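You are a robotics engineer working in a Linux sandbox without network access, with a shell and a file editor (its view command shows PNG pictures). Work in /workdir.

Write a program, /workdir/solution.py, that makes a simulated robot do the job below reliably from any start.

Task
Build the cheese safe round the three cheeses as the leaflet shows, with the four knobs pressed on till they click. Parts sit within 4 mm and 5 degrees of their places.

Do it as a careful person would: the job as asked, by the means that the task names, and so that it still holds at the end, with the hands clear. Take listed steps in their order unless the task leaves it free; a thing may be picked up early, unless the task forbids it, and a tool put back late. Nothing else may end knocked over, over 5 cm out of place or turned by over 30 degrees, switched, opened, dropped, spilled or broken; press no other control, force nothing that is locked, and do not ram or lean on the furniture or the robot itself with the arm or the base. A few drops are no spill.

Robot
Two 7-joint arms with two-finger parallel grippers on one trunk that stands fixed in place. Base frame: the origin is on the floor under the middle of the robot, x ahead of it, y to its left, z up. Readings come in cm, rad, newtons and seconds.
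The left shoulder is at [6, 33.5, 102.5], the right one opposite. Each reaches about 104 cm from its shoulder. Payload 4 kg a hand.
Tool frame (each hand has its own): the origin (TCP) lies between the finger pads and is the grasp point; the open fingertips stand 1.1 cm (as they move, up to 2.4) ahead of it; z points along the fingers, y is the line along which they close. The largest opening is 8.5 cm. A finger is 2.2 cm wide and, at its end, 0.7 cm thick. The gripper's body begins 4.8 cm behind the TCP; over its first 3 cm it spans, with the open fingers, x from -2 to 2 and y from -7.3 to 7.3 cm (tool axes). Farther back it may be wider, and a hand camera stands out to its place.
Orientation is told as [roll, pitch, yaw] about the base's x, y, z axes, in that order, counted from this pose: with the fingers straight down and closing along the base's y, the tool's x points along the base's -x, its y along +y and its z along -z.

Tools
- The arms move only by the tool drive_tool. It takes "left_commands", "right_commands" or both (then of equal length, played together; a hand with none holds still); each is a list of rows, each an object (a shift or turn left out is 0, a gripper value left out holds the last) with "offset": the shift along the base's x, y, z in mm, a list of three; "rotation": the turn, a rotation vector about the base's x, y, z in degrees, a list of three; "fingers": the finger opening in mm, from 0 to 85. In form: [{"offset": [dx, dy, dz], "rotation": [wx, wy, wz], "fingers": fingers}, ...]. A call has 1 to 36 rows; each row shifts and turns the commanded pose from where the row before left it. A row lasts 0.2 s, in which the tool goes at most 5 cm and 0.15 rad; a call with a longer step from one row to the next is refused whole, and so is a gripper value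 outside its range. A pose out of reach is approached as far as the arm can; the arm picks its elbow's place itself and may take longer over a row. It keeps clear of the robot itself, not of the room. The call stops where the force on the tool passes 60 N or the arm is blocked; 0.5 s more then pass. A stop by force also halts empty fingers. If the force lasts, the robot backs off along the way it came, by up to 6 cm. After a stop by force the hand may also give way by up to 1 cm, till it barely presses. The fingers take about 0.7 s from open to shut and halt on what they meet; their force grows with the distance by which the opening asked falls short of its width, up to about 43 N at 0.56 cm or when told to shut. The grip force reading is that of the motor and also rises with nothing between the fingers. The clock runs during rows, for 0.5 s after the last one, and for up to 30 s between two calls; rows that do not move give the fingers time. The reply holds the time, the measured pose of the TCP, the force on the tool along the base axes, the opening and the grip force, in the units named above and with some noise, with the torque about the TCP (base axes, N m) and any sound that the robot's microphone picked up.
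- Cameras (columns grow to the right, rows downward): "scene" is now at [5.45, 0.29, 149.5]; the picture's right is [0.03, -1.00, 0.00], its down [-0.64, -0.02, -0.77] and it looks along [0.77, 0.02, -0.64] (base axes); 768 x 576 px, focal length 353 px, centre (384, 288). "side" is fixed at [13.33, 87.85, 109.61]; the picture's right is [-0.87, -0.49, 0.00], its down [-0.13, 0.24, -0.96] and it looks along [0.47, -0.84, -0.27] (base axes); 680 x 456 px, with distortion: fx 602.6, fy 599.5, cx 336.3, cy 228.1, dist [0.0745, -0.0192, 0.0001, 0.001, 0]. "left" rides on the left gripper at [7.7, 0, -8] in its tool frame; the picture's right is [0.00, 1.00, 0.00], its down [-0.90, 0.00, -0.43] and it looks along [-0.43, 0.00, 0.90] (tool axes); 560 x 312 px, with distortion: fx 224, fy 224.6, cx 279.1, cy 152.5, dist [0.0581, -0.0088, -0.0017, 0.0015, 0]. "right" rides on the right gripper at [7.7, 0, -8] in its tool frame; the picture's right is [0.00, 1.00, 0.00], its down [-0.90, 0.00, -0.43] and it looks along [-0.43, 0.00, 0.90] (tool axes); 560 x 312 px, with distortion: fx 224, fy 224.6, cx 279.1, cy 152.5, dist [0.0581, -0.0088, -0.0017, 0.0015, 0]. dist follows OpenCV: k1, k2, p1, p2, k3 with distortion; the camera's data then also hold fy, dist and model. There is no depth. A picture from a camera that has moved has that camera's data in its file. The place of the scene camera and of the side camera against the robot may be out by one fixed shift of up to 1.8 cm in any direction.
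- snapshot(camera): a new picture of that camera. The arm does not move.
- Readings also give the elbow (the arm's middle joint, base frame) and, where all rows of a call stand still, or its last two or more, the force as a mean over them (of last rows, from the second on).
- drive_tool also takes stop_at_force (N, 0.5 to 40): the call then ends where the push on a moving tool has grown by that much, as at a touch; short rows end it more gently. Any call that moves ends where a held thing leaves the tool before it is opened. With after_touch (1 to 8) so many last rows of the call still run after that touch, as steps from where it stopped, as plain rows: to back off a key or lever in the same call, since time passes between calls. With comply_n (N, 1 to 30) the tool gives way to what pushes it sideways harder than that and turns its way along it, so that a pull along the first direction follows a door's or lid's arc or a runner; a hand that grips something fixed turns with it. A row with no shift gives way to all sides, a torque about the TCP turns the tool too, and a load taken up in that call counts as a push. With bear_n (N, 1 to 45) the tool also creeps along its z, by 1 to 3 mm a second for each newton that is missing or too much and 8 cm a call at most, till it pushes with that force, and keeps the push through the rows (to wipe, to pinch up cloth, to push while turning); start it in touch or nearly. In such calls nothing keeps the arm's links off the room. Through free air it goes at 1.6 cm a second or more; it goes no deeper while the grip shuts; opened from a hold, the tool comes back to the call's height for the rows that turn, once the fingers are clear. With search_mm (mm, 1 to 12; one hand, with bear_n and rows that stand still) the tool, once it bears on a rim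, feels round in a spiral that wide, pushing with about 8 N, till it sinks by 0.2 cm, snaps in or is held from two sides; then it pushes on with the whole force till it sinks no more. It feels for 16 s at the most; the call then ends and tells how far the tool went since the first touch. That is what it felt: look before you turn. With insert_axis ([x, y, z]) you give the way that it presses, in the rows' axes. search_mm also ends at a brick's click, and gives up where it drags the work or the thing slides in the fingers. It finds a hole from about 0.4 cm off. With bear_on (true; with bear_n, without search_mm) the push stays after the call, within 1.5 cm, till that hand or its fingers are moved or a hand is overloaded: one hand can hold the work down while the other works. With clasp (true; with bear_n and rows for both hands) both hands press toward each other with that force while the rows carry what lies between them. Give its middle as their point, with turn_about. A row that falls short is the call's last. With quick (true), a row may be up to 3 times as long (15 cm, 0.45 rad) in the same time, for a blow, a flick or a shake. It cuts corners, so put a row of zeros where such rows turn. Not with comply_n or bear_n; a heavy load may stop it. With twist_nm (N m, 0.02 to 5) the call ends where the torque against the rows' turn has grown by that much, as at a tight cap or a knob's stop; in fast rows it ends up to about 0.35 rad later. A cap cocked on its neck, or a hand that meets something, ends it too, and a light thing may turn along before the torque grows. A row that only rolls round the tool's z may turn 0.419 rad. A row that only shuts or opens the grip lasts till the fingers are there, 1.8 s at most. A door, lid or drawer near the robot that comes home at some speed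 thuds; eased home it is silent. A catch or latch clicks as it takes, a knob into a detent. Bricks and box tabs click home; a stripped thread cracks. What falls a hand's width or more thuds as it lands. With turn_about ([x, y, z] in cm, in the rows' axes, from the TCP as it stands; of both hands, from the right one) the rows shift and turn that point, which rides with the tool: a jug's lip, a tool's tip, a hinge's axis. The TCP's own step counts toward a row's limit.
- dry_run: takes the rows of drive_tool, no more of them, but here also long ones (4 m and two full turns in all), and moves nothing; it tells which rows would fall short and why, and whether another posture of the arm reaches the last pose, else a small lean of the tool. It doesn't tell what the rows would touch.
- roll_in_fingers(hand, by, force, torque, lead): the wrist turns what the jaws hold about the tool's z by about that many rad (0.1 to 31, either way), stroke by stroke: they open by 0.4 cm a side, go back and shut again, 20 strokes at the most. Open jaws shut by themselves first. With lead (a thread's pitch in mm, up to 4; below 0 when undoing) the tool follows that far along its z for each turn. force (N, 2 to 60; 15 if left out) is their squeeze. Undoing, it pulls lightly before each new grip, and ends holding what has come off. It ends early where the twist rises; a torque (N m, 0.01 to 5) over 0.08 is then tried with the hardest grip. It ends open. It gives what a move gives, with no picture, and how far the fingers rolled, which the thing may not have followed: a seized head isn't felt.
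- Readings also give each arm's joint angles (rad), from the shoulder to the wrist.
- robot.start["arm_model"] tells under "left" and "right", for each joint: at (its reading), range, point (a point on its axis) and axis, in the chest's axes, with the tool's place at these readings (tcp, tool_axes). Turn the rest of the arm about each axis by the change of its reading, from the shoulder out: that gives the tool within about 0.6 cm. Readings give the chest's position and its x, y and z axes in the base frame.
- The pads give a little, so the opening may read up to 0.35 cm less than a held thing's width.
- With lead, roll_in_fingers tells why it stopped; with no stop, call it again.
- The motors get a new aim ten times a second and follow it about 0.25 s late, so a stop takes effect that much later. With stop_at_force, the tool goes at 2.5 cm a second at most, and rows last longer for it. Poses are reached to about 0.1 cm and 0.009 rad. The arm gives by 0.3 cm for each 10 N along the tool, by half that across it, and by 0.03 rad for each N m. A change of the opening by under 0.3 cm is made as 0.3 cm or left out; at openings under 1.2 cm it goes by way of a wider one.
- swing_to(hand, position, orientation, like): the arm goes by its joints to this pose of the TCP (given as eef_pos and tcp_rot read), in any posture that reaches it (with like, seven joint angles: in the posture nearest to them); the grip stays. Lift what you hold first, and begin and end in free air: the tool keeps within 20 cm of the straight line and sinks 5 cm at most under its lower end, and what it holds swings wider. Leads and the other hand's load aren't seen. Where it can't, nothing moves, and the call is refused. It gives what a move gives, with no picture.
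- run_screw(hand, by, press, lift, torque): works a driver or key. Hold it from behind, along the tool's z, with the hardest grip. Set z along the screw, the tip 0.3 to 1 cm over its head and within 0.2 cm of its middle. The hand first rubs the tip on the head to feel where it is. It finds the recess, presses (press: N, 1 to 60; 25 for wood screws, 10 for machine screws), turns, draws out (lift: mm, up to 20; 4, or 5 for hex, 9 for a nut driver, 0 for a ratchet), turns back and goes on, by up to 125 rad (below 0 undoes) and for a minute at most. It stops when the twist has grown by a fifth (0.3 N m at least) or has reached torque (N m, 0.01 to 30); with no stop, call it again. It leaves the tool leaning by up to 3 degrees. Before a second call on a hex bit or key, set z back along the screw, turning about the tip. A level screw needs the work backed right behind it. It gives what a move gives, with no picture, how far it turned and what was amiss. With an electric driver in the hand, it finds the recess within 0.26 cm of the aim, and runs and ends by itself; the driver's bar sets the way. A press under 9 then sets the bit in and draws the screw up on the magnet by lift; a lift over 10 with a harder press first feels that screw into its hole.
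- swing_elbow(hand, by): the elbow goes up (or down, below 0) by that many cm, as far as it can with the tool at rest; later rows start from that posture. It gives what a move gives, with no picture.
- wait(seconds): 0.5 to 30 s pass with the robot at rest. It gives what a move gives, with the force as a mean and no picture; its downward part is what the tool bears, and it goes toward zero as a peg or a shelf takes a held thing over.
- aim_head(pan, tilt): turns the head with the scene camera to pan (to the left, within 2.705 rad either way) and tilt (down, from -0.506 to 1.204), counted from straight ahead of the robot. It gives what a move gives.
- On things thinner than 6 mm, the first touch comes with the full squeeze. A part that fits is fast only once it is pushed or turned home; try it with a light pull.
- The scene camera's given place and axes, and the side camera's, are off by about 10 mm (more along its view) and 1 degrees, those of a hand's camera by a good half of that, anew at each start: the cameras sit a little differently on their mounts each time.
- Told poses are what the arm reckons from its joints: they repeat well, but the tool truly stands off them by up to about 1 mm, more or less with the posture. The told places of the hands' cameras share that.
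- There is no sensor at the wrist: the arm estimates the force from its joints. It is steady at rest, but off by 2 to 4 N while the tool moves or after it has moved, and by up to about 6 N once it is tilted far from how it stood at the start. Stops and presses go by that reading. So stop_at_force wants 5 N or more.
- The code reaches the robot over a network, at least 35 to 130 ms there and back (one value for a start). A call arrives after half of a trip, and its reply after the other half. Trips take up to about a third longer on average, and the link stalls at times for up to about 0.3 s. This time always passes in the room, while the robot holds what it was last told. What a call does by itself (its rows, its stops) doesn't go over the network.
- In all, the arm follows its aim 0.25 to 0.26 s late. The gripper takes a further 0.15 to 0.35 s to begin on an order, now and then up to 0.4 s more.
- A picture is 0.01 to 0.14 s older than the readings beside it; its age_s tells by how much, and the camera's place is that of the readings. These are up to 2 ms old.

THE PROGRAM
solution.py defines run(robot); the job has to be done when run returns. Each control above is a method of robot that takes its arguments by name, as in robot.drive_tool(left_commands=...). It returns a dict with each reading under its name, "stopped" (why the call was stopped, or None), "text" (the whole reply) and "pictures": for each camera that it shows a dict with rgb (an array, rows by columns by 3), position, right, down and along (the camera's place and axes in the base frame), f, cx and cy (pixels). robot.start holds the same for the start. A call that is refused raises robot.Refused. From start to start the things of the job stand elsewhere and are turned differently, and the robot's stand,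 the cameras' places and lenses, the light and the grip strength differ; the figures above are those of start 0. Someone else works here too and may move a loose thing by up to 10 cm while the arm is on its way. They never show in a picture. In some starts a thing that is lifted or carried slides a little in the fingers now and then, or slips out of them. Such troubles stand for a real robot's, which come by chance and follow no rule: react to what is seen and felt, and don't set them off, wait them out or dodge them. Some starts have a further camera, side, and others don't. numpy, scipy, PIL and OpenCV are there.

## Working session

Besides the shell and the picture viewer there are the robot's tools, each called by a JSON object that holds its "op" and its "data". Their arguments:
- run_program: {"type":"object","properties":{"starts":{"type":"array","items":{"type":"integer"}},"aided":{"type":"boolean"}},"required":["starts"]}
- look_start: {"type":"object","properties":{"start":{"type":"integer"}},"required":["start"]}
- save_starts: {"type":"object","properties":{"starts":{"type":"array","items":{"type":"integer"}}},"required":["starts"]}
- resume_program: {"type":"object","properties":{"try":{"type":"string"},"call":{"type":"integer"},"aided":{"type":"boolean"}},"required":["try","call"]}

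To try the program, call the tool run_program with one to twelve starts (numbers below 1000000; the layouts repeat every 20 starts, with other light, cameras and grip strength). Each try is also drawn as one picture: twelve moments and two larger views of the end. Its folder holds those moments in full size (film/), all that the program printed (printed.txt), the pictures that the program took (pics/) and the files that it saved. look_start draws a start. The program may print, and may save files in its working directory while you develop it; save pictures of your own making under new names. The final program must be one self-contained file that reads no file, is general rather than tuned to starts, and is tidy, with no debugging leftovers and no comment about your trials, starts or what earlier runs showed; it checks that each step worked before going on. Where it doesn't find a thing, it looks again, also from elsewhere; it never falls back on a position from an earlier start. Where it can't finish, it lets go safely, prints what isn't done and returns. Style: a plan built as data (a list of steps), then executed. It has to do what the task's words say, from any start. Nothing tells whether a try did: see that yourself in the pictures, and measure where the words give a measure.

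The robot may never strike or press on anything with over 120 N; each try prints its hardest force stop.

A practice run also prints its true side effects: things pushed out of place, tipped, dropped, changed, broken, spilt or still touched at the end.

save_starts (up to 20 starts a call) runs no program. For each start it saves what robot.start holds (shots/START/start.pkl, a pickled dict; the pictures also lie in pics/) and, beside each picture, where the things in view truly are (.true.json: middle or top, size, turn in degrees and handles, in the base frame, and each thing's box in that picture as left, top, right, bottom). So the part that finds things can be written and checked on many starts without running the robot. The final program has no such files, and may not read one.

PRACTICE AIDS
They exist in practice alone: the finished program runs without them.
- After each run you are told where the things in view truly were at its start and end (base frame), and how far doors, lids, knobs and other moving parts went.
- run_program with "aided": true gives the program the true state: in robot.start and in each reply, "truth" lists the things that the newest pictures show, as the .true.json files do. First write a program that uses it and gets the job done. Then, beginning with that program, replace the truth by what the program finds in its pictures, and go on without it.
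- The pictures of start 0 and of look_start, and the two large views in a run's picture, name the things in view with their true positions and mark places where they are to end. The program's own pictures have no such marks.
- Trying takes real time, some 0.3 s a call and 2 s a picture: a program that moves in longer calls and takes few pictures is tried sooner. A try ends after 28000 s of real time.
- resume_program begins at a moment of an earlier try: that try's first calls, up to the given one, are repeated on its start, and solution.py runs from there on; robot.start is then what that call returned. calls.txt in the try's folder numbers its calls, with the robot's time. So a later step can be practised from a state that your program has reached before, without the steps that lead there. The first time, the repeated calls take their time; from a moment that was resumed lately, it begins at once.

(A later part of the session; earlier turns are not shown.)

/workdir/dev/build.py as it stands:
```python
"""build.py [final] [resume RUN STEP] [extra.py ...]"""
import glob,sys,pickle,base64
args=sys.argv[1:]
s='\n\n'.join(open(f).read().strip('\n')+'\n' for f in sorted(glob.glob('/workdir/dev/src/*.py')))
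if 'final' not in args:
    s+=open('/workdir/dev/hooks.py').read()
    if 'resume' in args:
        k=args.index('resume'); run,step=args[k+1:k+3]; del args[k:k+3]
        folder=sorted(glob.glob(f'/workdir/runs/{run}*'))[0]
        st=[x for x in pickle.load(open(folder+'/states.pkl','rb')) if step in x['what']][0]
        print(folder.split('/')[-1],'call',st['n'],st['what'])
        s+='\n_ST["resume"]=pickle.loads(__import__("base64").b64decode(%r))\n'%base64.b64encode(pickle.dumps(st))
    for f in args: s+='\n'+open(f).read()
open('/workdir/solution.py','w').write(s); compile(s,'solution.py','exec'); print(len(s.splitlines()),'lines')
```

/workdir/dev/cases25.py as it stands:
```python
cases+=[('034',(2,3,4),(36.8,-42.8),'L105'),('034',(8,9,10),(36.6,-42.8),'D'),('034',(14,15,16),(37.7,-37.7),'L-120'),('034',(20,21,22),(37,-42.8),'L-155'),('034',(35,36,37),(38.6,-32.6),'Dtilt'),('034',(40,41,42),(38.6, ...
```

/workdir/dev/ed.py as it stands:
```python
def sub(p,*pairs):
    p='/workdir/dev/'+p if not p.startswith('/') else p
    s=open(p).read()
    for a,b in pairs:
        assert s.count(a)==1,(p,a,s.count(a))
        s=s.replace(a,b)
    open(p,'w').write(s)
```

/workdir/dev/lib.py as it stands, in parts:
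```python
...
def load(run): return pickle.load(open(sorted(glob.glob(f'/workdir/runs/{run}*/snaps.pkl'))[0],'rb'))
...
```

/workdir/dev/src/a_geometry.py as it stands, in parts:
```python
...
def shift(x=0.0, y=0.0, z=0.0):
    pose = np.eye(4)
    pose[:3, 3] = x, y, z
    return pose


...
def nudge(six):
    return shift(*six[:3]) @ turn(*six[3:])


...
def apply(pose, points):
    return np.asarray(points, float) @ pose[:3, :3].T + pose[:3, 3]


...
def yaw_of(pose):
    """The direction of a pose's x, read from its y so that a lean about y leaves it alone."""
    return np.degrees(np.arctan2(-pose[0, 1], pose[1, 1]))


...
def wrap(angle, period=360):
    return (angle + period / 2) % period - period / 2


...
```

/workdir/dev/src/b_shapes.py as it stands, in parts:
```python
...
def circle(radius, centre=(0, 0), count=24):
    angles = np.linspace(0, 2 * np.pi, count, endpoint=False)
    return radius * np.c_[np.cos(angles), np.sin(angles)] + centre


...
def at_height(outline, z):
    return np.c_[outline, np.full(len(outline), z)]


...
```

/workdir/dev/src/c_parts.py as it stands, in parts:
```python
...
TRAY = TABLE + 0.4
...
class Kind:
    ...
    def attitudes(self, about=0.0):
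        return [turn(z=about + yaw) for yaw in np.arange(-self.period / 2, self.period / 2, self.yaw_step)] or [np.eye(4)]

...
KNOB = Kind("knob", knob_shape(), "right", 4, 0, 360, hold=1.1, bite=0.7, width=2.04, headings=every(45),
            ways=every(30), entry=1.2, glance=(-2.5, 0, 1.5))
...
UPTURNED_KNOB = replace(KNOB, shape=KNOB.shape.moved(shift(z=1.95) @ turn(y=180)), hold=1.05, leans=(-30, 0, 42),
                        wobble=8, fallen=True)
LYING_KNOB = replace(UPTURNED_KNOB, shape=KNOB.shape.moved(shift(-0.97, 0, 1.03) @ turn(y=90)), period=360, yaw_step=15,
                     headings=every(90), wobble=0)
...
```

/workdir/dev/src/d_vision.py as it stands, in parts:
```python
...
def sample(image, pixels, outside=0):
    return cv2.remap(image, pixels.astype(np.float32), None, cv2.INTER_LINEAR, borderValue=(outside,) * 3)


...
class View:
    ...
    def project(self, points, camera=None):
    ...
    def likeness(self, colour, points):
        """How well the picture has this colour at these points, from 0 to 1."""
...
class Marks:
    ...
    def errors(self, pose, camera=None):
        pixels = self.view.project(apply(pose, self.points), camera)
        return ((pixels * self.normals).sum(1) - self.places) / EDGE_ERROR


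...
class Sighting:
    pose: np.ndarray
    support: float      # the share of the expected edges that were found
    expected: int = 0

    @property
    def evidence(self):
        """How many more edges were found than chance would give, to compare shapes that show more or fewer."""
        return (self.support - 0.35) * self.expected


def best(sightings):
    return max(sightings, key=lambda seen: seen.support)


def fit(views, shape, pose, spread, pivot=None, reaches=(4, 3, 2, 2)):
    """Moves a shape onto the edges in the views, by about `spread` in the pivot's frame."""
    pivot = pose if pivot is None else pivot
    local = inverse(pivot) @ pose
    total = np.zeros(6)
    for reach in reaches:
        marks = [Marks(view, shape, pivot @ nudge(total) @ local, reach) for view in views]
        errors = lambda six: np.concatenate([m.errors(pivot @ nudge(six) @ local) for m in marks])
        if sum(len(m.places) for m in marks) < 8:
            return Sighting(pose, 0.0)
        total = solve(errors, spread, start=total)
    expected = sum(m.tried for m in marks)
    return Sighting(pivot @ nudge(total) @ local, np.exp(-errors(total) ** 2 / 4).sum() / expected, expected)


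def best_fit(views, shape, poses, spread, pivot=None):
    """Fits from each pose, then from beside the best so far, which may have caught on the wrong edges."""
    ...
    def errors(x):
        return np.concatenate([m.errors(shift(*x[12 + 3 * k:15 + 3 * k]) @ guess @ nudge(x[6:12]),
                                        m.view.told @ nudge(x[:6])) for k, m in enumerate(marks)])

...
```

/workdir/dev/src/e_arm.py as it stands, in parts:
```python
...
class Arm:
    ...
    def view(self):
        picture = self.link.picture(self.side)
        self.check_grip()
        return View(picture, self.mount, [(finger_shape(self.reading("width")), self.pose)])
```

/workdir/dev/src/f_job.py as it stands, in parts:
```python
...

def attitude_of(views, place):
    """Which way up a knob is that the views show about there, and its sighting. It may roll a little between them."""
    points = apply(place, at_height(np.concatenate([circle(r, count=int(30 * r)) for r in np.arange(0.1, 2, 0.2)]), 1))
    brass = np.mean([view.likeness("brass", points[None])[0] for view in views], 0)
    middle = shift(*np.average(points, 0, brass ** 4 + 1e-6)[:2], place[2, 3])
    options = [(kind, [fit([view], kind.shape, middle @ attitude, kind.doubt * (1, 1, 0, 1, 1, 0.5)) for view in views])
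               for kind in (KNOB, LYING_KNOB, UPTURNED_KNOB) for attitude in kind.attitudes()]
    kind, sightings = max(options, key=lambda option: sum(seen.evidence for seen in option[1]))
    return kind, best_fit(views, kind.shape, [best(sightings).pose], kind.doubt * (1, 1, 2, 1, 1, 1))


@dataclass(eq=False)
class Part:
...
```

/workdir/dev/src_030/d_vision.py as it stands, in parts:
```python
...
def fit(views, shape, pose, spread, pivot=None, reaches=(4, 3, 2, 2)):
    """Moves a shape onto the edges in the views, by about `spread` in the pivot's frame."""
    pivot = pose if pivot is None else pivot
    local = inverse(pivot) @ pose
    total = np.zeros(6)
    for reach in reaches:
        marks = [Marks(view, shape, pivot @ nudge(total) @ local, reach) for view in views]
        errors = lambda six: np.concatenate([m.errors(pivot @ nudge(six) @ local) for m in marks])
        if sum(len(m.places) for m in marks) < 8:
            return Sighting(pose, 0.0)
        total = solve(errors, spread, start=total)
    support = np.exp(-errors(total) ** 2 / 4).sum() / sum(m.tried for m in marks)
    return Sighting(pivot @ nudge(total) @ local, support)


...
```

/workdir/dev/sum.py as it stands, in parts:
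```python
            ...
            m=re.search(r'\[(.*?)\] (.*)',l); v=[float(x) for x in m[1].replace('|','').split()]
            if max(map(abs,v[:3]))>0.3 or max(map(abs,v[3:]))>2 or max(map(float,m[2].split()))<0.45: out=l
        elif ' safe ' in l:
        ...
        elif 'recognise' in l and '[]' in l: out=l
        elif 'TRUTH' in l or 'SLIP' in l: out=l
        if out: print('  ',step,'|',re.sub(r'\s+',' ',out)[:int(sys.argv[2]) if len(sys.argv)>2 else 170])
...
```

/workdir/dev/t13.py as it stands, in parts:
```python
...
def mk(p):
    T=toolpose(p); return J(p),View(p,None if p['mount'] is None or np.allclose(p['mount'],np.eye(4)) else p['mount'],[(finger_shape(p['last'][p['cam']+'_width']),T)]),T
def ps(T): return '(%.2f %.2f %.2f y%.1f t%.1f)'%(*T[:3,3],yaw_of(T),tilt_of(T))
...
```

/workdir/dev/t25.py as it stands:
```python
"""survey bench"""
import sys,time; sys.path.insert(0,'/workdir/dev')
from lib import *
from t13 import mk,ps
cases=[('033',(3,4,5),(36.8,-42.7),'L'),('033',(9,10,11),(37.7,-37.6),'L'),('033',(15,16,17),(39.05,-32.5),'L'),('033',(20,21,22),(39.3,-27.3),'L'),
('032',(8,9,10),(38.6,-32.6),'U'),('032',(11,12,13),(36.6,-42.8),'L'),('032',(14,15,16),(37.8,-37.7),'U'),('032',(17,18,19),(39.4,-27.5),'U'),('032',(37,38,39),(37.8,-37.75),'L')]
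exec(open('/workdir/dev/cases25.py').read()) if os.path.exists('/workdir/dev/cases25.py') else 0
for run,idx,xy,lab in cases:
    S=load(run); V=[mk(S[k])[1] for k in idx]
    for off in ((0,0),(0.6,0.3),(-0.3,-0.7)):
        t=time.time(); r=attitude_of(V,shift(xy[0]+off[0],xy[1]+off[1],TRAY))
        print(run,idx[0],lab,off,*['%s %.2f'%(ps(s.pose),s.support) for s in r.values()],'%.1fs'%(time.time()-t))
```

View /workdir/view/a.png

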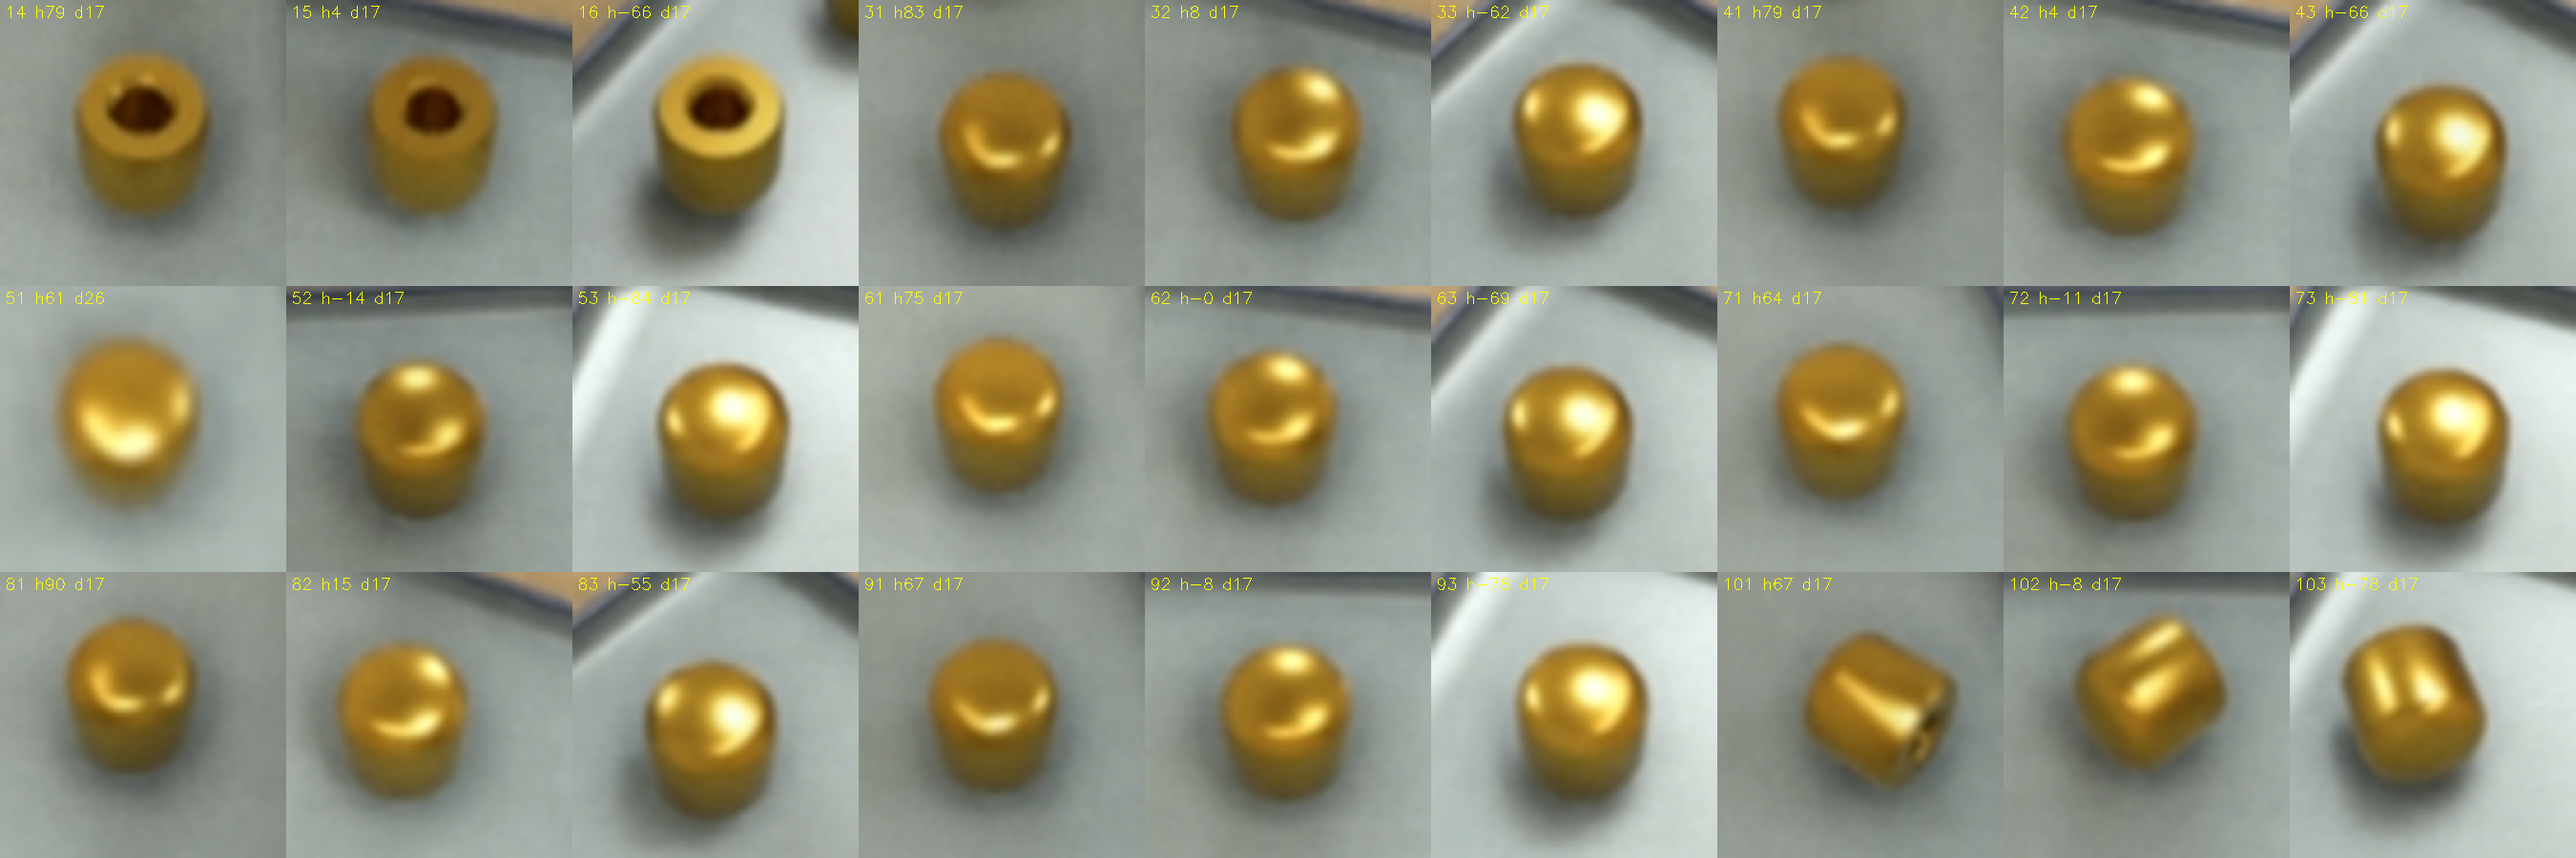

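```bash
cd /workdir/dev; python3 - <<'E'
import sys,re; sys.path.insert(0,'/workdir/dev')
from ed import sub
sub('src/d_vision.py',
("""    expected: int = 0

    @property
    def evidence(self):
        \"\"\"How many more edges were found than chance would give, to compare shapes that show more or fewer.\"\"\"
        return (self.support - 0.35) * self.expected
""",""),
("""    expected = sum(m.tried for m in marks)
    return Sighting(pivot @ nudge(total) @ local, np.exp(-errors(total) ** 2 / 4).sum() / expected, expected)""",
"""    support = np.exp(-errors(total) ** 2 / 4).sum() / sum(m.tried for m in marks)
    return Sighting(pivot @ nudge(total) @ local, support)"""))
s=open('src/f_job.py').read()
a=s.index('def attitude_of'); b=s.index('@dataclass(eq=False)')
s=s[:a]+'''def shows_hole(view, place):
    """Whether a knob that stands about there has a dark hole in its top."""
    pose = fit([view], UPTURNED_KNOB.shape, place, UPTURNED_KNOB.doubt).pose
    top = at_height(np.r_[[(0, 0)], circle(0.8, count=8)], KNOB.shape.height)
    middle, *rim = sample(view.tones, view.project(apply(pose, top))[None])[0, :, 2]
    return middle < np.median(rim) - 0.55


def attitude_of(views, place):
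    """Which way up a knob is, and its sighting. It may roll a little from one view to the next."""
    disc = np.concatenate([circle(radius, count=int(30 * radius)) for radius in np.arange(0.1, 2, 0.2)])
    points = apply(place, at_height(disc, 1))
    brass = np.mean([view.likeness("brass", points[None])[0] for view in views], 0)
    place = shift(*np.average(points, 0, brass ** 4 + 1e-6)[:2], place[2, 3])
    upturned = np.mean([shows_hole(view, place) for view in views]) > 0.5
    options = [(kind, [fit([view], kind.shape, place @ attitude, kind.doubt * (1, 1, 0, 1, 1, 0.5)) for view in views])
               for kind in ([UPTURNED_KNOB] if upturned else [KNOB, LYING_KNOB]) for attitude in kind.attitudes()]
    kind, sightings = max(options, key=lambda option: sum(seen.support for seen in option[1]))
    return kind, best_fit(views, kind.shape, [best(sightings).pose], kind.doubt * (1, 1, 2, 1, 1, 1))


'''+s[b:]
open('src/f_job.py','w').write(s)
E
cat >> cases25.py <<'E'
cases+=[('036',(3,4,5),(36.7,-42.7),'L87'),('036',(8,9,10),(37.5,-37.7),'L105'),('036',(14,15,16),(37.5,-37.7),'D'),('036',(20,21,22),(39,-32.6),'L74'),('036',(26,27,28),(39.3,-27.4),'L-60'),('036',(36,37,38),(39.3,-27.4),'L120'),('036',(101,102,103),(39.3,-28),'L-59')]+[('036',(k-2,k-1,k),(39.3,-27.5),'U') for k in (33,43,53,63,73,83,93)]
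E
cat > t26.py <<'E'
import sys,time; sys.path.insert(0,'/workdir/dev')
import lib
from lib import *
from t13 import mk,ps
src=open('/workdir/dev/src/f_job.py').read(); src=src[src.index('def shows_hole'):src.index('@dataclass(eq=False)')]
exec(src.replace('    return middle <','    _H.append(middle-np.median(rim))\n    return middle <').replace('    kind, sightings =','    _DBG[:]=options\n    kind, sightings ='))
_DBG=[]
exec(open('/workdir/dev/t25.py').read().split('for run,idx')[0].split('import mk,ps')[1])
C={}; N={KNOB:'U',LYING_KNOB:'L',UPTURNED_KNOB:'D'}
for run,idx,xy,lab in cases:
    S=C.get(run) or C.setdefault(run,load(run)); V=[mk(S[k])[1] for k in idx]; t=time.time(); _H=[]
    k,s=attitude_of(V,shift(*xy,TRAY)); o=sorted([(np.mean([x.support for x in ss]),N[kk],yaw_of(ss[0].pose)) for kk,ss in _DBG],reverse=True)
    d=[]
    for e in o:
        if all(e[1]!=f[1] or abs(wrap(e[2]-f[2]))>40 for f in d): d.append(e)
    print(run,idx[0],'%-6s'%lab,N[k],ps(s.pose),'%.2f'%s.support,np.round(_H,1),*['%.2f:%s%.0f'%e for e in d[:3]])
E
OMP_NUM_THREADS=1 python3 t26.py
```

```text
033 3 L      L (36.56 -42.63 74.40 y104.9 t0.0) 0.78 [0.  0.  0.2] 0.83:L105 0.74:L15 0.72:L-165
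033 9 L      L (37.50 -37.69 74.37 y-118.8 t0.0) 0.74 [0.2 0.1 0.2] 0.76:L-120 0.70:L150 0.70:L-28
033 15 L      L (38.86 -32.09 74.34 y42.5 t0.0) 0.90 [-0.   0.1  0.1] 0.89:L44 0.75:L133 0.74:L-47
033 20 L      L (39.20 -27.42 74.31 y-105.7 t0.0) 0.78 [0.2 0.4 0.4] 0.80:L-105 0.76:L-16 0.75:L164
032 8 U      U (38.60 -32.60 74.49 y-0.0 t0.0) 0.78 [-0.   0.1  0.1] 0.85:U-0 0.54:L-14 0.53:L-135
032 11 L      L (36.59 -42.69 74.42 y101.3 t0.0) 0.82 [-0.1 -0.  -0. ] 0.86:L103 0.72:L13 0.71:L-167
032 14 U      U (37.78 -37.73 74.44 y-0.0 t0.0) 0.83 [0.1 0.1 0. ] 0.89:U-0 0.57:L74 0.56:L-15
032 17 U      U (39.44 -27.49 74.47 y-0.0 t0.0) 0.82 [0.1 0.2 0.1] 0.90:U-0 0.58:L31 0.55:L-14
032 37 L      L (37.72 -37.84 74.32 y-122.0 t0.0) 0.76 [0.1 0.2 0.4] 0.79:L-121 0.72:L-31 0.69:L148
034 2 L105   L (36.60 -42.62 74.33 y103.6 t0.0) 0.79 [-0.  0. -0.] 0.84:L104 0.72:L14 0.71:L-165
034 8 D      D (36.40 -42.98 74.39 y0.1 t2.3) 0.85 [-0.7 -1.  -1.2] 0.91:D-0
034 14 L-120  L (37.64 -37.73 74.38 y-120.1 t0.0) 0.67 [0.3 0.2 0.6] 0.75:L-120 0.70:L-30 0.70:L60
034 20 L-155  L (37.05 -42.82 74.38 y-154.7 t0.0) 0.76 [0.3 0.2 0.5] 0.78:L-152 0.73:L-63 0.68:L118
034 35 Dtilt  D (38.50 -32.83 74.29 y0.7 t16.7) 0.70 [-0.3 -0.7 -1.4] 0.65:D-0
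034 40 L50    L (38.44 -32.72 74.38 y49.6 t0.0) 0.84 [-0.   0.   0.1] 0.85:L48 0.75:L138 0.70:L-42
034 45 U      U (38.39 -33.02 74.40 y-0.0 t0.0) 0.79 [0.1 0.1 0.1] 0.86:U-0 0.55:L46 0.54:L-76
034 55 L-150  L (38.46 -32.98 74.31 y-149.9 t0.0) 0.79 [0.6 0.3 0.6] 0.79:L-150 0.72:L120 0.71:L-59
036 3 L87    L (36.67 -42.66 74.47 y87.3 t0.0) 0.77 [ 0.1 -0.2  0.7] 0.86:L90 0.76:L-90 0.60:U-0
036 8 L105   L (37.36 -37.54 74.48 y105.4 t0.0) 0.84 [ 0.1 -0.1  0.9] 0.87:L105 0.80:L-74 0.65:U-0
036 14 D      D (37.41 -37.31 74.57 y0.1 t2.4) 0.79 [-1.3 -1.  -1.4] 0.85:D0
036 20 L74    L (39.06 -32.56 74.46 y73.9 t0.0) 0.85 [ 0.1 -0.2  0.6] 0.91:L74 0.80:L-106 0.65:U-0
036 26 L-60   L (39.35 -27.38 74.46 y-59.7 t0.0) 0.78 [ 0.3 -0.2  0.1] 0.81:L-59 0.75:L120 0.65:U-0
036 36 L120   L (39.08 -27.10 74.50 y119.7 t0.0) 0.81 [ 0.1 -0.4  0.4] 0.84:L121 0.83:L-60 0.59:L30
036 101 L-59   L (38.99 -27.98 74.48 y-58.6 t0.0) 0.80 [0.1 0.6 0.2] 0.85:L-58 0.79:L122 0.53:L31
036 31 U      U (39.18 -27.18 74.43 y-0.0 t0.0) 0.81 [-0.1 -0.2  0.4] 0.82:U-0 0.61:L-61 0.61:L14
036 41 U      U (39.46 -27.56 74.46 y-0.0 t0.0) 0.84 [-0.1 -0.2  0.5] 0.84:U-0 0.62:L90 0.61:L1
036 51 U      U (39.35 -27.49 74.47 y-0.0 t0.0) 0.84 [-0.2 -0.1  0.7] 0.84:U-0 0.61:L179 0.60:L-76
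036 61 U      U (39.18 -27.57 74.47 y-0.0 t0.0) 0.85 [-0.1 -0.2  0.5] 0.85:U-0 0.64:L-78 0.60:L1
036 71 U      U (39.41 -27.58 74.47 y-0.0 t0.0) 0.87 [-0.1 -0.2  0.7] 0.86:U-0 0.64:L87 0.62:L-103
036 81 U      U (39.39 -27.70 74.44 y-0.0 t0.0) 0.83 [-0.1 -0.2  0.3] 0.84:U-0 0.59:L-76 0.59:L-3
036 91 U      U (39.44 -28.05 74.46 y-0.0 t0.0) 0.83 [-0.1 -0.2  0.7] 0.86:U-0 0.66:L88 0.63:L-2
```

```bash
cd /workdir; python3 - <<'E'
import sys; sys.path.insert(0,'/workdir/dev')
from ed import sub
sub('sum.py',("max(map(float,m[2].split()))<0.45","max(map(float,m[2].split()[:2]))<0.45"),
("elif 'TRUTH' in l or 'SLIP' in l: out=l","elif any(k in l for k in('TRUTH','SLIP','SURVEY','PUTDOWN','ELBOW','2VIEWS',\"'like'\",'out of reach','pulled')) and 'aside' not in step: out=l"))
E
cat > dev/ok.py <<'E'
"""ok.py : paste-free check of the end state is not possible (truth only in the tool reply); this reads the last truth in aided snaps"""
E
rm dev/ok.py; cp -r dev/src dev/src_037; python3 dev/build.py
```

```text
1820 lines
```

{"op": "run_program", "data": {"starts": [4,6,7,12,16,19,22,25], "aided": true}}

```text
start 4: the program ran to its end; ended at 1101 s after 848 calls; force stops 0; side effects: none; picture: runs/037_start4/film.png
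truly, at the start (base frame, cm): cheese safe floor middle [68.9, -6.2, 75.3], turned -88.0 degrees; grooved post middle [59.1, -27.3, 81.4], turned -97.0 degrees; grooved post middle [58.5, -32.5, 81.4], turned -7.0 degrees; grooved post middle [57.9, -37.6, 81.4], turned -97.0 degrees; grooved post middle [57.3, -42.8, 81.4], turned -7.0 degrees; gauze panel middle [64.2, -35.8, 79.3], turned -97.0 degrees; gauze panel middle [68.2, -36.2, 79.3], turned -97.0 degrees; gauze panel middle [72.2, -36.7, 79.3], turned -97.0 degrees; sliding gauze door middle [76.4, -37.2, 81.1], turned -97.0 degrees; small camembert middle [58.0, 35.5, 75.7], turned -19.0 degrees; blue cheese wedge middle [55.5, 28.1, 76.0], turned -19.0 degrees; waxed gouda block middle [53.3, 21.5, 75.7], turned -19.0 degrees; cheese safe roof middle [70.5, 23.5, 76.5], turned -109.0 degrees; brass knob middle [52.9, -26.6, 75.4], turned -97.0 degrees; brass knob middle [52.3, -31.8, 75.4], turned -97.0 degrees; brass knob middle [51.7, -36.9, 75.4], turned -97.0 degrees
truly, at the end (base frame, cm): cheese safe floor middle [59.4, -6.6, 75.3], turned -88.0 degrees; grooved post middle [66.4, 0.8, 81.9], turned 2.0 degrees; grooved post middle [51.9, 0.4, 81.9], turned 91.0 degrees; grooved post middle [66.8, -13.6, 81.9], turned -88.0 degrees; grooved post middle [52.4, -14.0, 81.9], turned -178.0 degrees; gauze panel middle [59.1, 0.6, 81.5], turned -178.0 degrees; gauze panel middle [66.6, -6.3, 81.5], turned -88.0 degrees; gauze panel middle [59.6, -13.8, 81.5], turned -178.0 degrees; sliding gauze door middle [52.1, -6.8, 83.3], turned -88.0 degrees; small camembert middle [61.6, -3.7, 77.9], turned -16.0 degrees; blue cheese wedge middle [61.9, -10.0, 78.2], turned 2.0 degrees; waxed gouda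 block middle [56.0, -6.6, 77.9], turned 92.0 degrees; cheese safe roof middle [59.4, -6.6, 88.7], turned -88.0 degrees; brass knob middle [66.9, 1.5, 88.9], turned -94.0 degrees; brass knob middle [67.4, -14.2, 88.9], turned -99.0 degrees; brass knob middle [51.3, 1.0, 88.9], turned -94.0 degrees
The cheese safe is built.

start 6: the program ran to its end; ended at 1284 s after 950 calls; force stops 0; side effects: none; picture: runs/037_start6/film.png
truly, at the start (base frame, cm): cheese safe floor middle [52.8, -7.8, 75.3], turned -82.0 degrees; grooved post middle [44.0, -37.9, 81.4], turned -72.0 degrees; grooved post middle [45.6, -42.8, 81.4], turned 18.0 degrees; grooved post middle [47.2, -47.8, 81.4], turned -72.0 degrees; grooved post middle [48.7, -52.7, 81.4], turned 18.0 degrees; gauze panel middle [52.2, -43.4, 79.3], turned -72.0 degrees; gauze panel middle [56.0, -42.2, 79.3], turned -72.0 degrees; gauze panel middle [59.8, -41.0, 79.3], turned -72.0 degrees; sliding gauze door middle [63.9, -39.7, 81.1], turned -72.0 degrees; small camembert middle [42.0, 27.9, 75.7], turned -3.0 degrees; blue cheese wedge middle [41.5, 20.1, 76.0], turned -3.0 degrees; waxed gouda block middle [41.1, 13.2, 75.7], turned -3.0 degrees; cheese safe roof middle [57.2, 19.7, 76.5], turned -93.0 degrees; brass knob middle [38.1, -39.8, 75.4], turned -72.0 degrees; brass knob middle [39.7, -44.7, 75.4], turned -72.0 degrees; brass knob middle [41.2, -49.7, 75.4], turned -72.0 degrees
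truly, at the end (base frame, cm): cheese safe floor middle [52.8, -7.8, 75.3], turned -82.0 degrees; grooved post middle [60.9, -14.0, 81.9], turned -82.0 degrees; grooved post middle [59.0, 0.3, 81.9], turned 8.0 degrees; grooved post middle [46.6, -16.0, 81.9], turned -172.0 degrees; grooved post middle [44.7, -1.7, 81.9], turned 98.0 degrees; gauze panel middle [53.8, -15.0, 81.5], turned 8.0 degrees; gauze panel middle [60.0, -6.9, 81.5], turned -82.0 degrees; gauze panel middle [51.9, -0.7, 81.5], turned 8.0 degrees; sliding gauze door middle [45.7, -8.8, 83.3], turned -82.0 degrees; small camembert middle [54.8, -4.8, 77.9], turned 5.0 degrees; blue cheese wedge middle [55.7, -11.0, 78.2], turned 8.0 degrees; waxed gouda block middle [49.4, -8.3, 77.9], turned 98.0 degrees; cheese safe roof middle [52.8, -7.9, 88.7], turned -82.0 degrees; brass knob middle [42.9, -43.7, 75.4], turned -134.0 degrees; brass knob middle [59.5, 1.0, 88.9], turned -64.0 degrees; brass knob middle [61.6, -14.5, 88.9], turned -64.0 degrees
Stopped: the fingers met something on their way to the knob. Not done: press on the front right knob; take the hands clear

start 7: the program ran to its end; ended at 1161 s after 891 calls; force stops 0; side effects: none; picture: runs/037_start7/film.png
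truly, at the start (base frame, cm): cheese safe floor middle [58.5, -4.9, 75.3], turned -105.0 degrees; grooved post middle [48.0, -31.1, 81.4], turned -68.0 degrees; grooved post middle [50.0, -35.9, 81.4], turned 22.0 degrees; grooved post middle [51.9, -40.8, 81.4], turned -68.0 degrees; grooved post middle [53.8, -45.6, 81.4], turned 22.0 degrees; gauze panel middle [56.6, -36.1, 79.3], turned -68.0 degrees; gauze panel middle [60.3, -34.6, 79.3], turned -68.0 degrees; gauze panel middle [64.0, -33.1, 79.3], turned -68.0 degrees; sliding gauze door middle [68.0, -31.6, 81.1], turned -68.0 degrees; small camembert middle [44.0, 33.3, 75.7], turned 4.0 degrees; blue cheese wedge middle [44.5, 25.6, 76.0], turned 4.0 degrees; waxed gouda block middle [45.0, 18.7, 75.7], turned 4.0 degrees; cheese safe roof middle [60.2, 27.0, 76.5], turned -86.0 degrees; brass knob middle [42.3, -33.4, 75.4], turned -68.0 degrees; brass knob middle [44.2, -38.2, 75.4], turned -68.0 degrees; brass knob middle [46.1, -43.1, 75.4], turned -68.0 degrees
truly, at the end (base frame, cm): cheese safe floor middle [58.5, -4.9, 75.3], turned -105.0 degrees; grooved post middle [67.4, 0.1, 81.9], turned -15.0 degrees; grooved post middle [53.5, 3.9, 81.9], turned 74.0 degrees; grooved post middle [63.6, -13.8, 81.9], turned -105.0 degrees; grooved post middle [49.7, -10.0, 81.9], turned 165.0 degrees; gauze panel middle [65.6, -6.8, 81.5], turned -105.0 degrees; gauze panel middle [60.4, 2.0, 81.5], turned -15.0 degrees; gauze panel middle [56.6, -11.9, 81.5], turned -15.0 degrees; sliding gauze door middle [51.6, -3.1, 83.3], turned -105.0 degrees; small camembert middle [61.6, -2.8, 77.9], turned 18.0 degrees; blue cheese wedge middle [59.9, -8.9, 78.2], turned -16.0 degrees; waxed gouda block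 middle [55.2, -4.1, 77.9], turned 75.0 degrees; cheese safe roof middle [58.6, -4.9, 88.7], turned -105.0 degrees; brass knob middle [45.7, -32.9, 75.4], turned -68.0 degrees; brass knob middle [64.0, -14.5, 88.9], turned -83.0 degrees; brass knob middle [68.1, 0.6, 88.9], turned -54.0 degrees
Stopped: the fingers met something on their way to the knob. Not done: press on the front right knob; take the hands clear

start 12: the program ran to its end; ended at 1103 s after 858 calls; force stops 0; side effects: none; picture: runs/037_start12/film.png
truly, at the start (base frame, cm): cheese safe floor middle [54.1, 5.4, 75.3], turned -97.0 degrees; grooved post middle [47.1, -16.1, 81.4], turned -102.0 degrees; grooved post middle [46.0, -21.2, 81.4], turned -12.0 degrees; grooved post middle [44.9, -26.2, 81.4], turned -102.0 degrees; grooved post middle [43.8, -31.3, 81.4], turned -12.0 degrees; gauze panel middle [51.4, -25.0, 79.3], turned -102.0 degrees; gauze panel middle [55.3, -25.8, 79.3], turned -102.0 degrees; gauze panel middle [59.2, -26.7, 79.3], turned -102.0 degrees; sliding gauze door middle [63.4, -27.6, 81.1], turned -102.0 degrees; small camembert middle [39.7, 43.1, 75.7], turned -4.0 degrees; blue cheese wedge middle [39.1, 35.3, 76.0], turned -4.0 degrees; waxed gouda block middle [38.6, 28.4, 75.7], turned -4.0 degrees; cheese safe roof middle [54.8, 34.6, 76.5], turned -94.0 degrees; brass knob middle [41.0, -14.8, 75.4], turned -102.0 degrees; brass knob middle [39.9, -19.9, 75.4], turned -102.0 degrees; brass knob middle [38.8, -24.9, 75.4], turned -102.0 degrees
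truly, at the end (base frame, cm): cheese safe floor middle [54.1, 5.4, 75.3], turned -97.0 degrees; grooved post middle [60.4, -2.6, 81.9], turned -97.0 degrees; grooved post middle [62.2, 11.7, 81.9], turned -7.0 degrees; grooved post middle [46.1, -0.9, 81.9], turned 172.0 degrees; grooved post middle [47.9, 13.5, 81.9], turned 83.0 degrees; gauze panel middle [55.1, 12.6, 81.5], turned 173.0 degrees; gauze panel middle [61.3, 4.5, 81.5], turned -97.0 degrees; gauze panel middle [53.3, -1.8, 81.5], turned 173.0 degrees; sliding gauze door middle [47.0, 6.4, 83.3], turned -97.0 degrees; small camembert middle [56.9, 7.9, 77.9], turned -12.0 degrees; blue cheese wedge middle [56.0, 1.7, 78.2], turned -7.0 degrees; waxed gouda block middle [50.8, 5.9, 77.9], turned 83.0 degrees; cheese safe roof middle [54.2, 5.4, 88.7], turned -97.0 degrees; brass knob middle [62.8, 12.2, 88.9], turned -145.0 degrees; brass knob middle [60.9, -3.3, 88.9], turned -109.0 degrees; brass knob middle [47.4, 14.1, 88.9], turned -108.0 degrees
The cheese safe is built.

start 16: the program ran to its end; ended at 1117 s after 862 calls; force stops 0; side effects: none; picture: runs/037_start16/film.png
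truly, at the start (base frame, cm): cheese safe floor middle [63.3, 0.7, 75.3], turned -92.0 degrees; grooved post middle [54.7, -22.7, 81.4], turned -89.0 degrees; grooved post middle [54.7, -27.9, 81.4], turned 1.0 degrees; grooved post middle [54.8, -33.1, 81.4], turned -89.0 degrees; grooved post middle [54.9, -38.3, 81.4], turned 1.0 degrees; gauze panel middle [60.9, -30.4, 79.3], turned -89.0 degrees; gauze panel middle [64.9, -30.3, 79.3], turned -89.0 degrees; gauze panel middle [68.9, -30.3, 79.3], turned -89.0 degrees; sliding gauze door middle [73.2, -30.2, 81.1], turned -89.0 degrees; small camembert middle [52.0, 39.7, 75.7], turned -16.0 degrees; blue cheese wedge middle [49.8, 32.2, 76.0], turned -16.0 degrees; waxed gouda block middle [47.9, 25.5, 75.7], turned -16.0 degrees; cheese safe roof middle [65.0, 28.3, 76.5], turned -106.0 degrees; brass knob middle [48.5, -22.8, 75.4], turned -89.0 degrees; brass knob middle [48.5, -28.0, 75.4], turned -89.0 degrees; brass knob middle [48.6, -33.2, 75.4], turned -89.0 degrees
truly, at the end (base frame, cm): cheese safe floor middle [55.2, 1.1, 75.3], turned -93.0 degrees; grooved post middle [62.8, 7.9, 81.9], turned -3.0 degrees; grooved post middle [48.4, 8.6, 81.9], turned 87.0 degrees; grooved post middle [62.1, -6.5, 81.9], turned -93.0 degrees; grooved post middle [47.7, -5.8, 81.9], turned 177.0 degrees; gauze panel middle [55.5, 8.2, 81.5], turned -3.0 degrees; gauze panel middle [62.4, 0.7, 81.5], turned -92.0 degrees; gauze panel middle [54.9, -6.1, 81.5], turned -3.0 degrees; sliding gauze door middle [48.0, 1.4, 83.3], turned -92.0 degrees; small camembert middle [57.8, 3.7, 77.9], turned -19.0 degrees; blue cheese wedge middle [57.5, -2.5, 78.2], turned -3.0 degrees; waxed gouda block middle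 [51.8, 1.3, 77.9], turned 87.0 degrees; cheese safe roof middle [55.3, 1.1, 88.7], turned -93.0 degrees; brass knob middle [63.4, 8.5, 88.9], turned -92.0 degrees; brass knob middle [62.7, -7.1, 88.9], turned -92.0 degrees; brass knob middle [47.8, 9.2, 88.9], turned -93.0 degrees
The cheese safe is built.

start 19: the program ran to its end; ended at 1102 s after 818 calls; force stops 0; side effects: none; picture: runs/037_start19/film.png
truly, at the start (base frame, cm): cheese safe floor middle [63.8, -0.4, 75.3], turned -88.0 degrees; grooved post middle [55.0, -22.5, 81.4], turned -90.0 degrees; grooved post middle [55.0, -27.7, 81.4], turned 0.0 degrees; grooved post middle [55.0, -32.9, 81.4], turned -90.0 degrees; grooved post middle [55.0, -38.1, 81.4], turned 0.0 degrees; gauze panel middle [61.1, -30.3, 79.3], turned -90.0 degrees; gauze panel middle [65.1, -30.3, 79.3], turned -90.0 degrees; gauze panel middle [69.1, -30.3, 79.3], turned -90.0 degrees; sliding gauze door middle [73.4, -30.3, 81.1], turned -90.0 degrees; small camembert middle [51.3, 38.6, 75.7], turned 1.0 degrees; blue cheese wedge middle [51.4, 30.8, 76.0], turned 1.0 degrees; waxed gouda block middle [51.5, 23.9, 75.7], turned 1.0 degrees; cheese safe roof middle [67.1, 31.5, 76.5], turned -89.0 degrees; brass knob middle [48.8, -22.6, 75.4], turned -90.0 degrees; brass knob middle [48.8, -27.8, 75.4], turned -90.0 degrees; brass knob middle [48.8, -33.0, 75.4], turned -90.0 degrees
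truly, at the end (base frame, cm): cheese safe floor middle [59.3, -4.4, 75.3], turned -88.0 degrees; grooved post middle [66.3, 3.0, 81.9], turned 2.0 degrees; grooved post middle [51.9, 2.6, 81.9], turned 92.0 degrees; grooved post middle [66.7, -11.4, 81.9], turned -88.0 degrees; grooved post middle [52.3, -11.8, 81.9], turned -179.0 degrees; gauze panel middle [59.1, 2.8, 81.5], turned -178.0 degrees; gauze panel middle [66.5, -4.2, 81.5], turned -88.0 degrees; gauze panel middle [59.6, -11.6, 81.5], turned -178.0 degrees; sliding gauze door middle [52.1, -4.7, 83.3], turned -88.0 degrees; small camembert middle [61.6, -1.5, 77.9], turned 2.0 degrees; blue cheese wedge middle [61.8, -7.8, 78.2], turned 2.0 degrees; waxed gouda block middle [55.9, -4.4, 77.9], turned 91.0 degrees; cheese safe roof middle [59.3, -4.4, 88.7], turned -88.0 degrees; brass knob middle [66.8, 3.7, 88.9], turned -87.0 degrees; brass knob middle [67.3, -11.9, 88.9], turned -88.0 degrees; brass knob middle [51.2, 3.2, 88.9], turned -88.0 degrees
The cheese safe is built.

start 22: the program ran to its end; ended at 1066 s after 800 calls; force stops 0; side effects: none; picture: runs/037_start22/film.png
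truly, at the start (base frame, cm): cheese safe floor middle [62.1, 5.4, 75.3], turned -89.0 degrees; grooved post middle [55.3, -21.0, 81.4], turned -90.0 degrees; grooved post middle [55.2, -26.2, 81.4], turned 0.0 degrees; grooved post middle [55.2, -31.4, 81.4], turned -90.0 degrees; grooved post middle [55.2, -36.6, 81.4], turned 0.0 degrees; gauze panel middle [61.3, -28.9, 79.3], turned -90.0 degrees; gauze panel middle [65.3, -28.9, 79.3], turned -90.0 degrees; gauze panel middle [69.3, -28.9, 79.3], turned -90.0 degrees; sliding gauze door middle [73.6, -28.9, 81.1], turned -90.0 degrees; small camembert middle [48.8, 42.6, 75.7], turned 15.0 degrees; blue cheese wedge middle [50.8, 35.0, 76.0], turned 15.0 degrees; waxed gouda block middle [52.5, 28.4, 75.7], turned 15.0 degrees; cheese safe roof middle [65.8, 39.5, 76.5], turned -75.0 degrees; brass knob middle [49.1, -21.0, 75.4], turned -90.0 degrees; brass knob middle [49.0, -26.2, 75.4], turned -90.0 degrees; brass knob middle [49.0, -31.4, 75.4], turned -90.0 degrees
truly, at the end (base frame, cm): cheese safe floor middle [52.5, 5.3, 75.3], turned -88.0 degrees; grooved post middle [59.5, 12.7, 81.9], turned 2.0 degrees; grooved post middle [45.1, 12.3, 81.9], turned 93.0 degrees; grooved post middle [59.9, -1.7, 81.9], turned -88.0 degrees; grooved post middle [45.5, -2.1, 81.9], turned -179.0 degrees; gauze panel middle [52.3, 12.5, 81.5], turned -178.0 degrees; gauze panel middle [59.7, 5.5, 81.5], turned -88.0 degrees; gauze panel middle [52.7, -1.9, 81.5], turned -178.0 degrees; sliding gauze door middle [45.3, 5.0, 83.3], turned -89.0 degrees; small camembert middle [54.8, 8.2, 77.9], turned 16.0 degrees; blue cheese wedge middle [55.0, 1.9, 78.2], turned 1.0 degrees; waxed gouda block middle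 [49.1, 5.2, 77.9], turned 92.0 degrees; cheese safe roof middle [52.5, 5.3, 88.7], turned -88.0 degrees; brass knob middle [60.1, 13.3, 88.9], turned -89.0 degrees; brass knob middle [60.6, -2.3, 88.9], turned -88.0 degrees; brass knob middle [44.5, 12.8, 88.9], turned -88.0 degrees
The cheese safe is built.

start 25: the program ran to its end; ended at 1110 s after 864 calls; force stops 0; side effects: none; picture: runs/037_start25/film.png
truly, at the start (base frame, cm): cheese safe floor middle [48.5, -1.0, 75.3], turned -94.0 degrees; grooved post middle [39.1, -23.6, 81.4], turned -80.0 degrees; grooved post middle [40.0, -28.8, 81.4], turned 10.0 degrees; grooved post middle [40.9, -33.9, 81.4], turned -80.0 degrees; grooved post middle [41.8, -39.0, 81.4], turned 10.0 degrees; gauze panel middle [46.5, -30.3, 79.3], turned -80.0 degrees; gauze panel middle [50.4, -29.6, 79.3], turned -80.0 degrees; gauze panel middle [54.3, -28.9, 79.3], turned -80.0 degrees; sliding gauze door middle [58.6, -28.1, 81.1], turned -80.0 degrees; small camembert middle [35.4, 39.6, 75.7], turned -10.0 degrees; blue cheese wedge middle [34.0, 31.9, 76.0], turned -10.0 degrees; waxed gouda block middle [32.8, 25.1, 75.7], turned -10.0 degrees; cheese safe roof middle [49.5, 29.7, 76.5], turned -100.0 degrees; brass knob middle [33.0, -24.7, 75.4], turned -80.0 degrees; brass knob middle [33.9, -29.8, 75.4], turned -80.0 degrees; brass knob middle [34.8, -35.0, 75.4], turned -80.0 degrees
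truly, at the end (base frame, cm): cheese safe floor middle [48.5, -1.0, 75.3], turned -94.0 degrees; grooved post middle [55.1, -8.7, 81.9], turned -95.0 degrees; grooved post middle [56.2, 5.6, 82.0], turned -5.0 degrees; grooved post middle [40.7, -7.6, 82.0], turned 176.0 degrees; grooved post middle [41.8, 6.7, 81.9], turned 84.0 degrees; gauze panel middle [55.7, -1.6, 81.5], turned -95.0 degrees; gauze panel middle [49.1, 6.2, 81.5], turned -4.0 degrees; gauze panel middle [47.9, -8.2, 81.5], turned -5.0 degrees; sliding gauze door middle [41.3, -0.4, 83.3], turned -94.0 degrees; small camembert middle [51.2, 1.5, 77.9], turned -14.0 degrees; blue cheese wedge middle [50.6, -4.7, 78.2], turned -5.0 degrees; waxed gouda block middle [45.1, -0.6, 77.9], turned 86.0 degrees; cheese safe roof middle [48.5, -1.0, 88.7], turned -94.0 degrees; brass knob middle [56.9, 6.2, 88.9], turned -84.0 degrees; brass knob middle [55.6, -9.4, 88.9], turned -85.0 degrees; brass knob middle [40.1, -8.2, 88.9], turned -24.0 degrees
The cheese safe is built.
```

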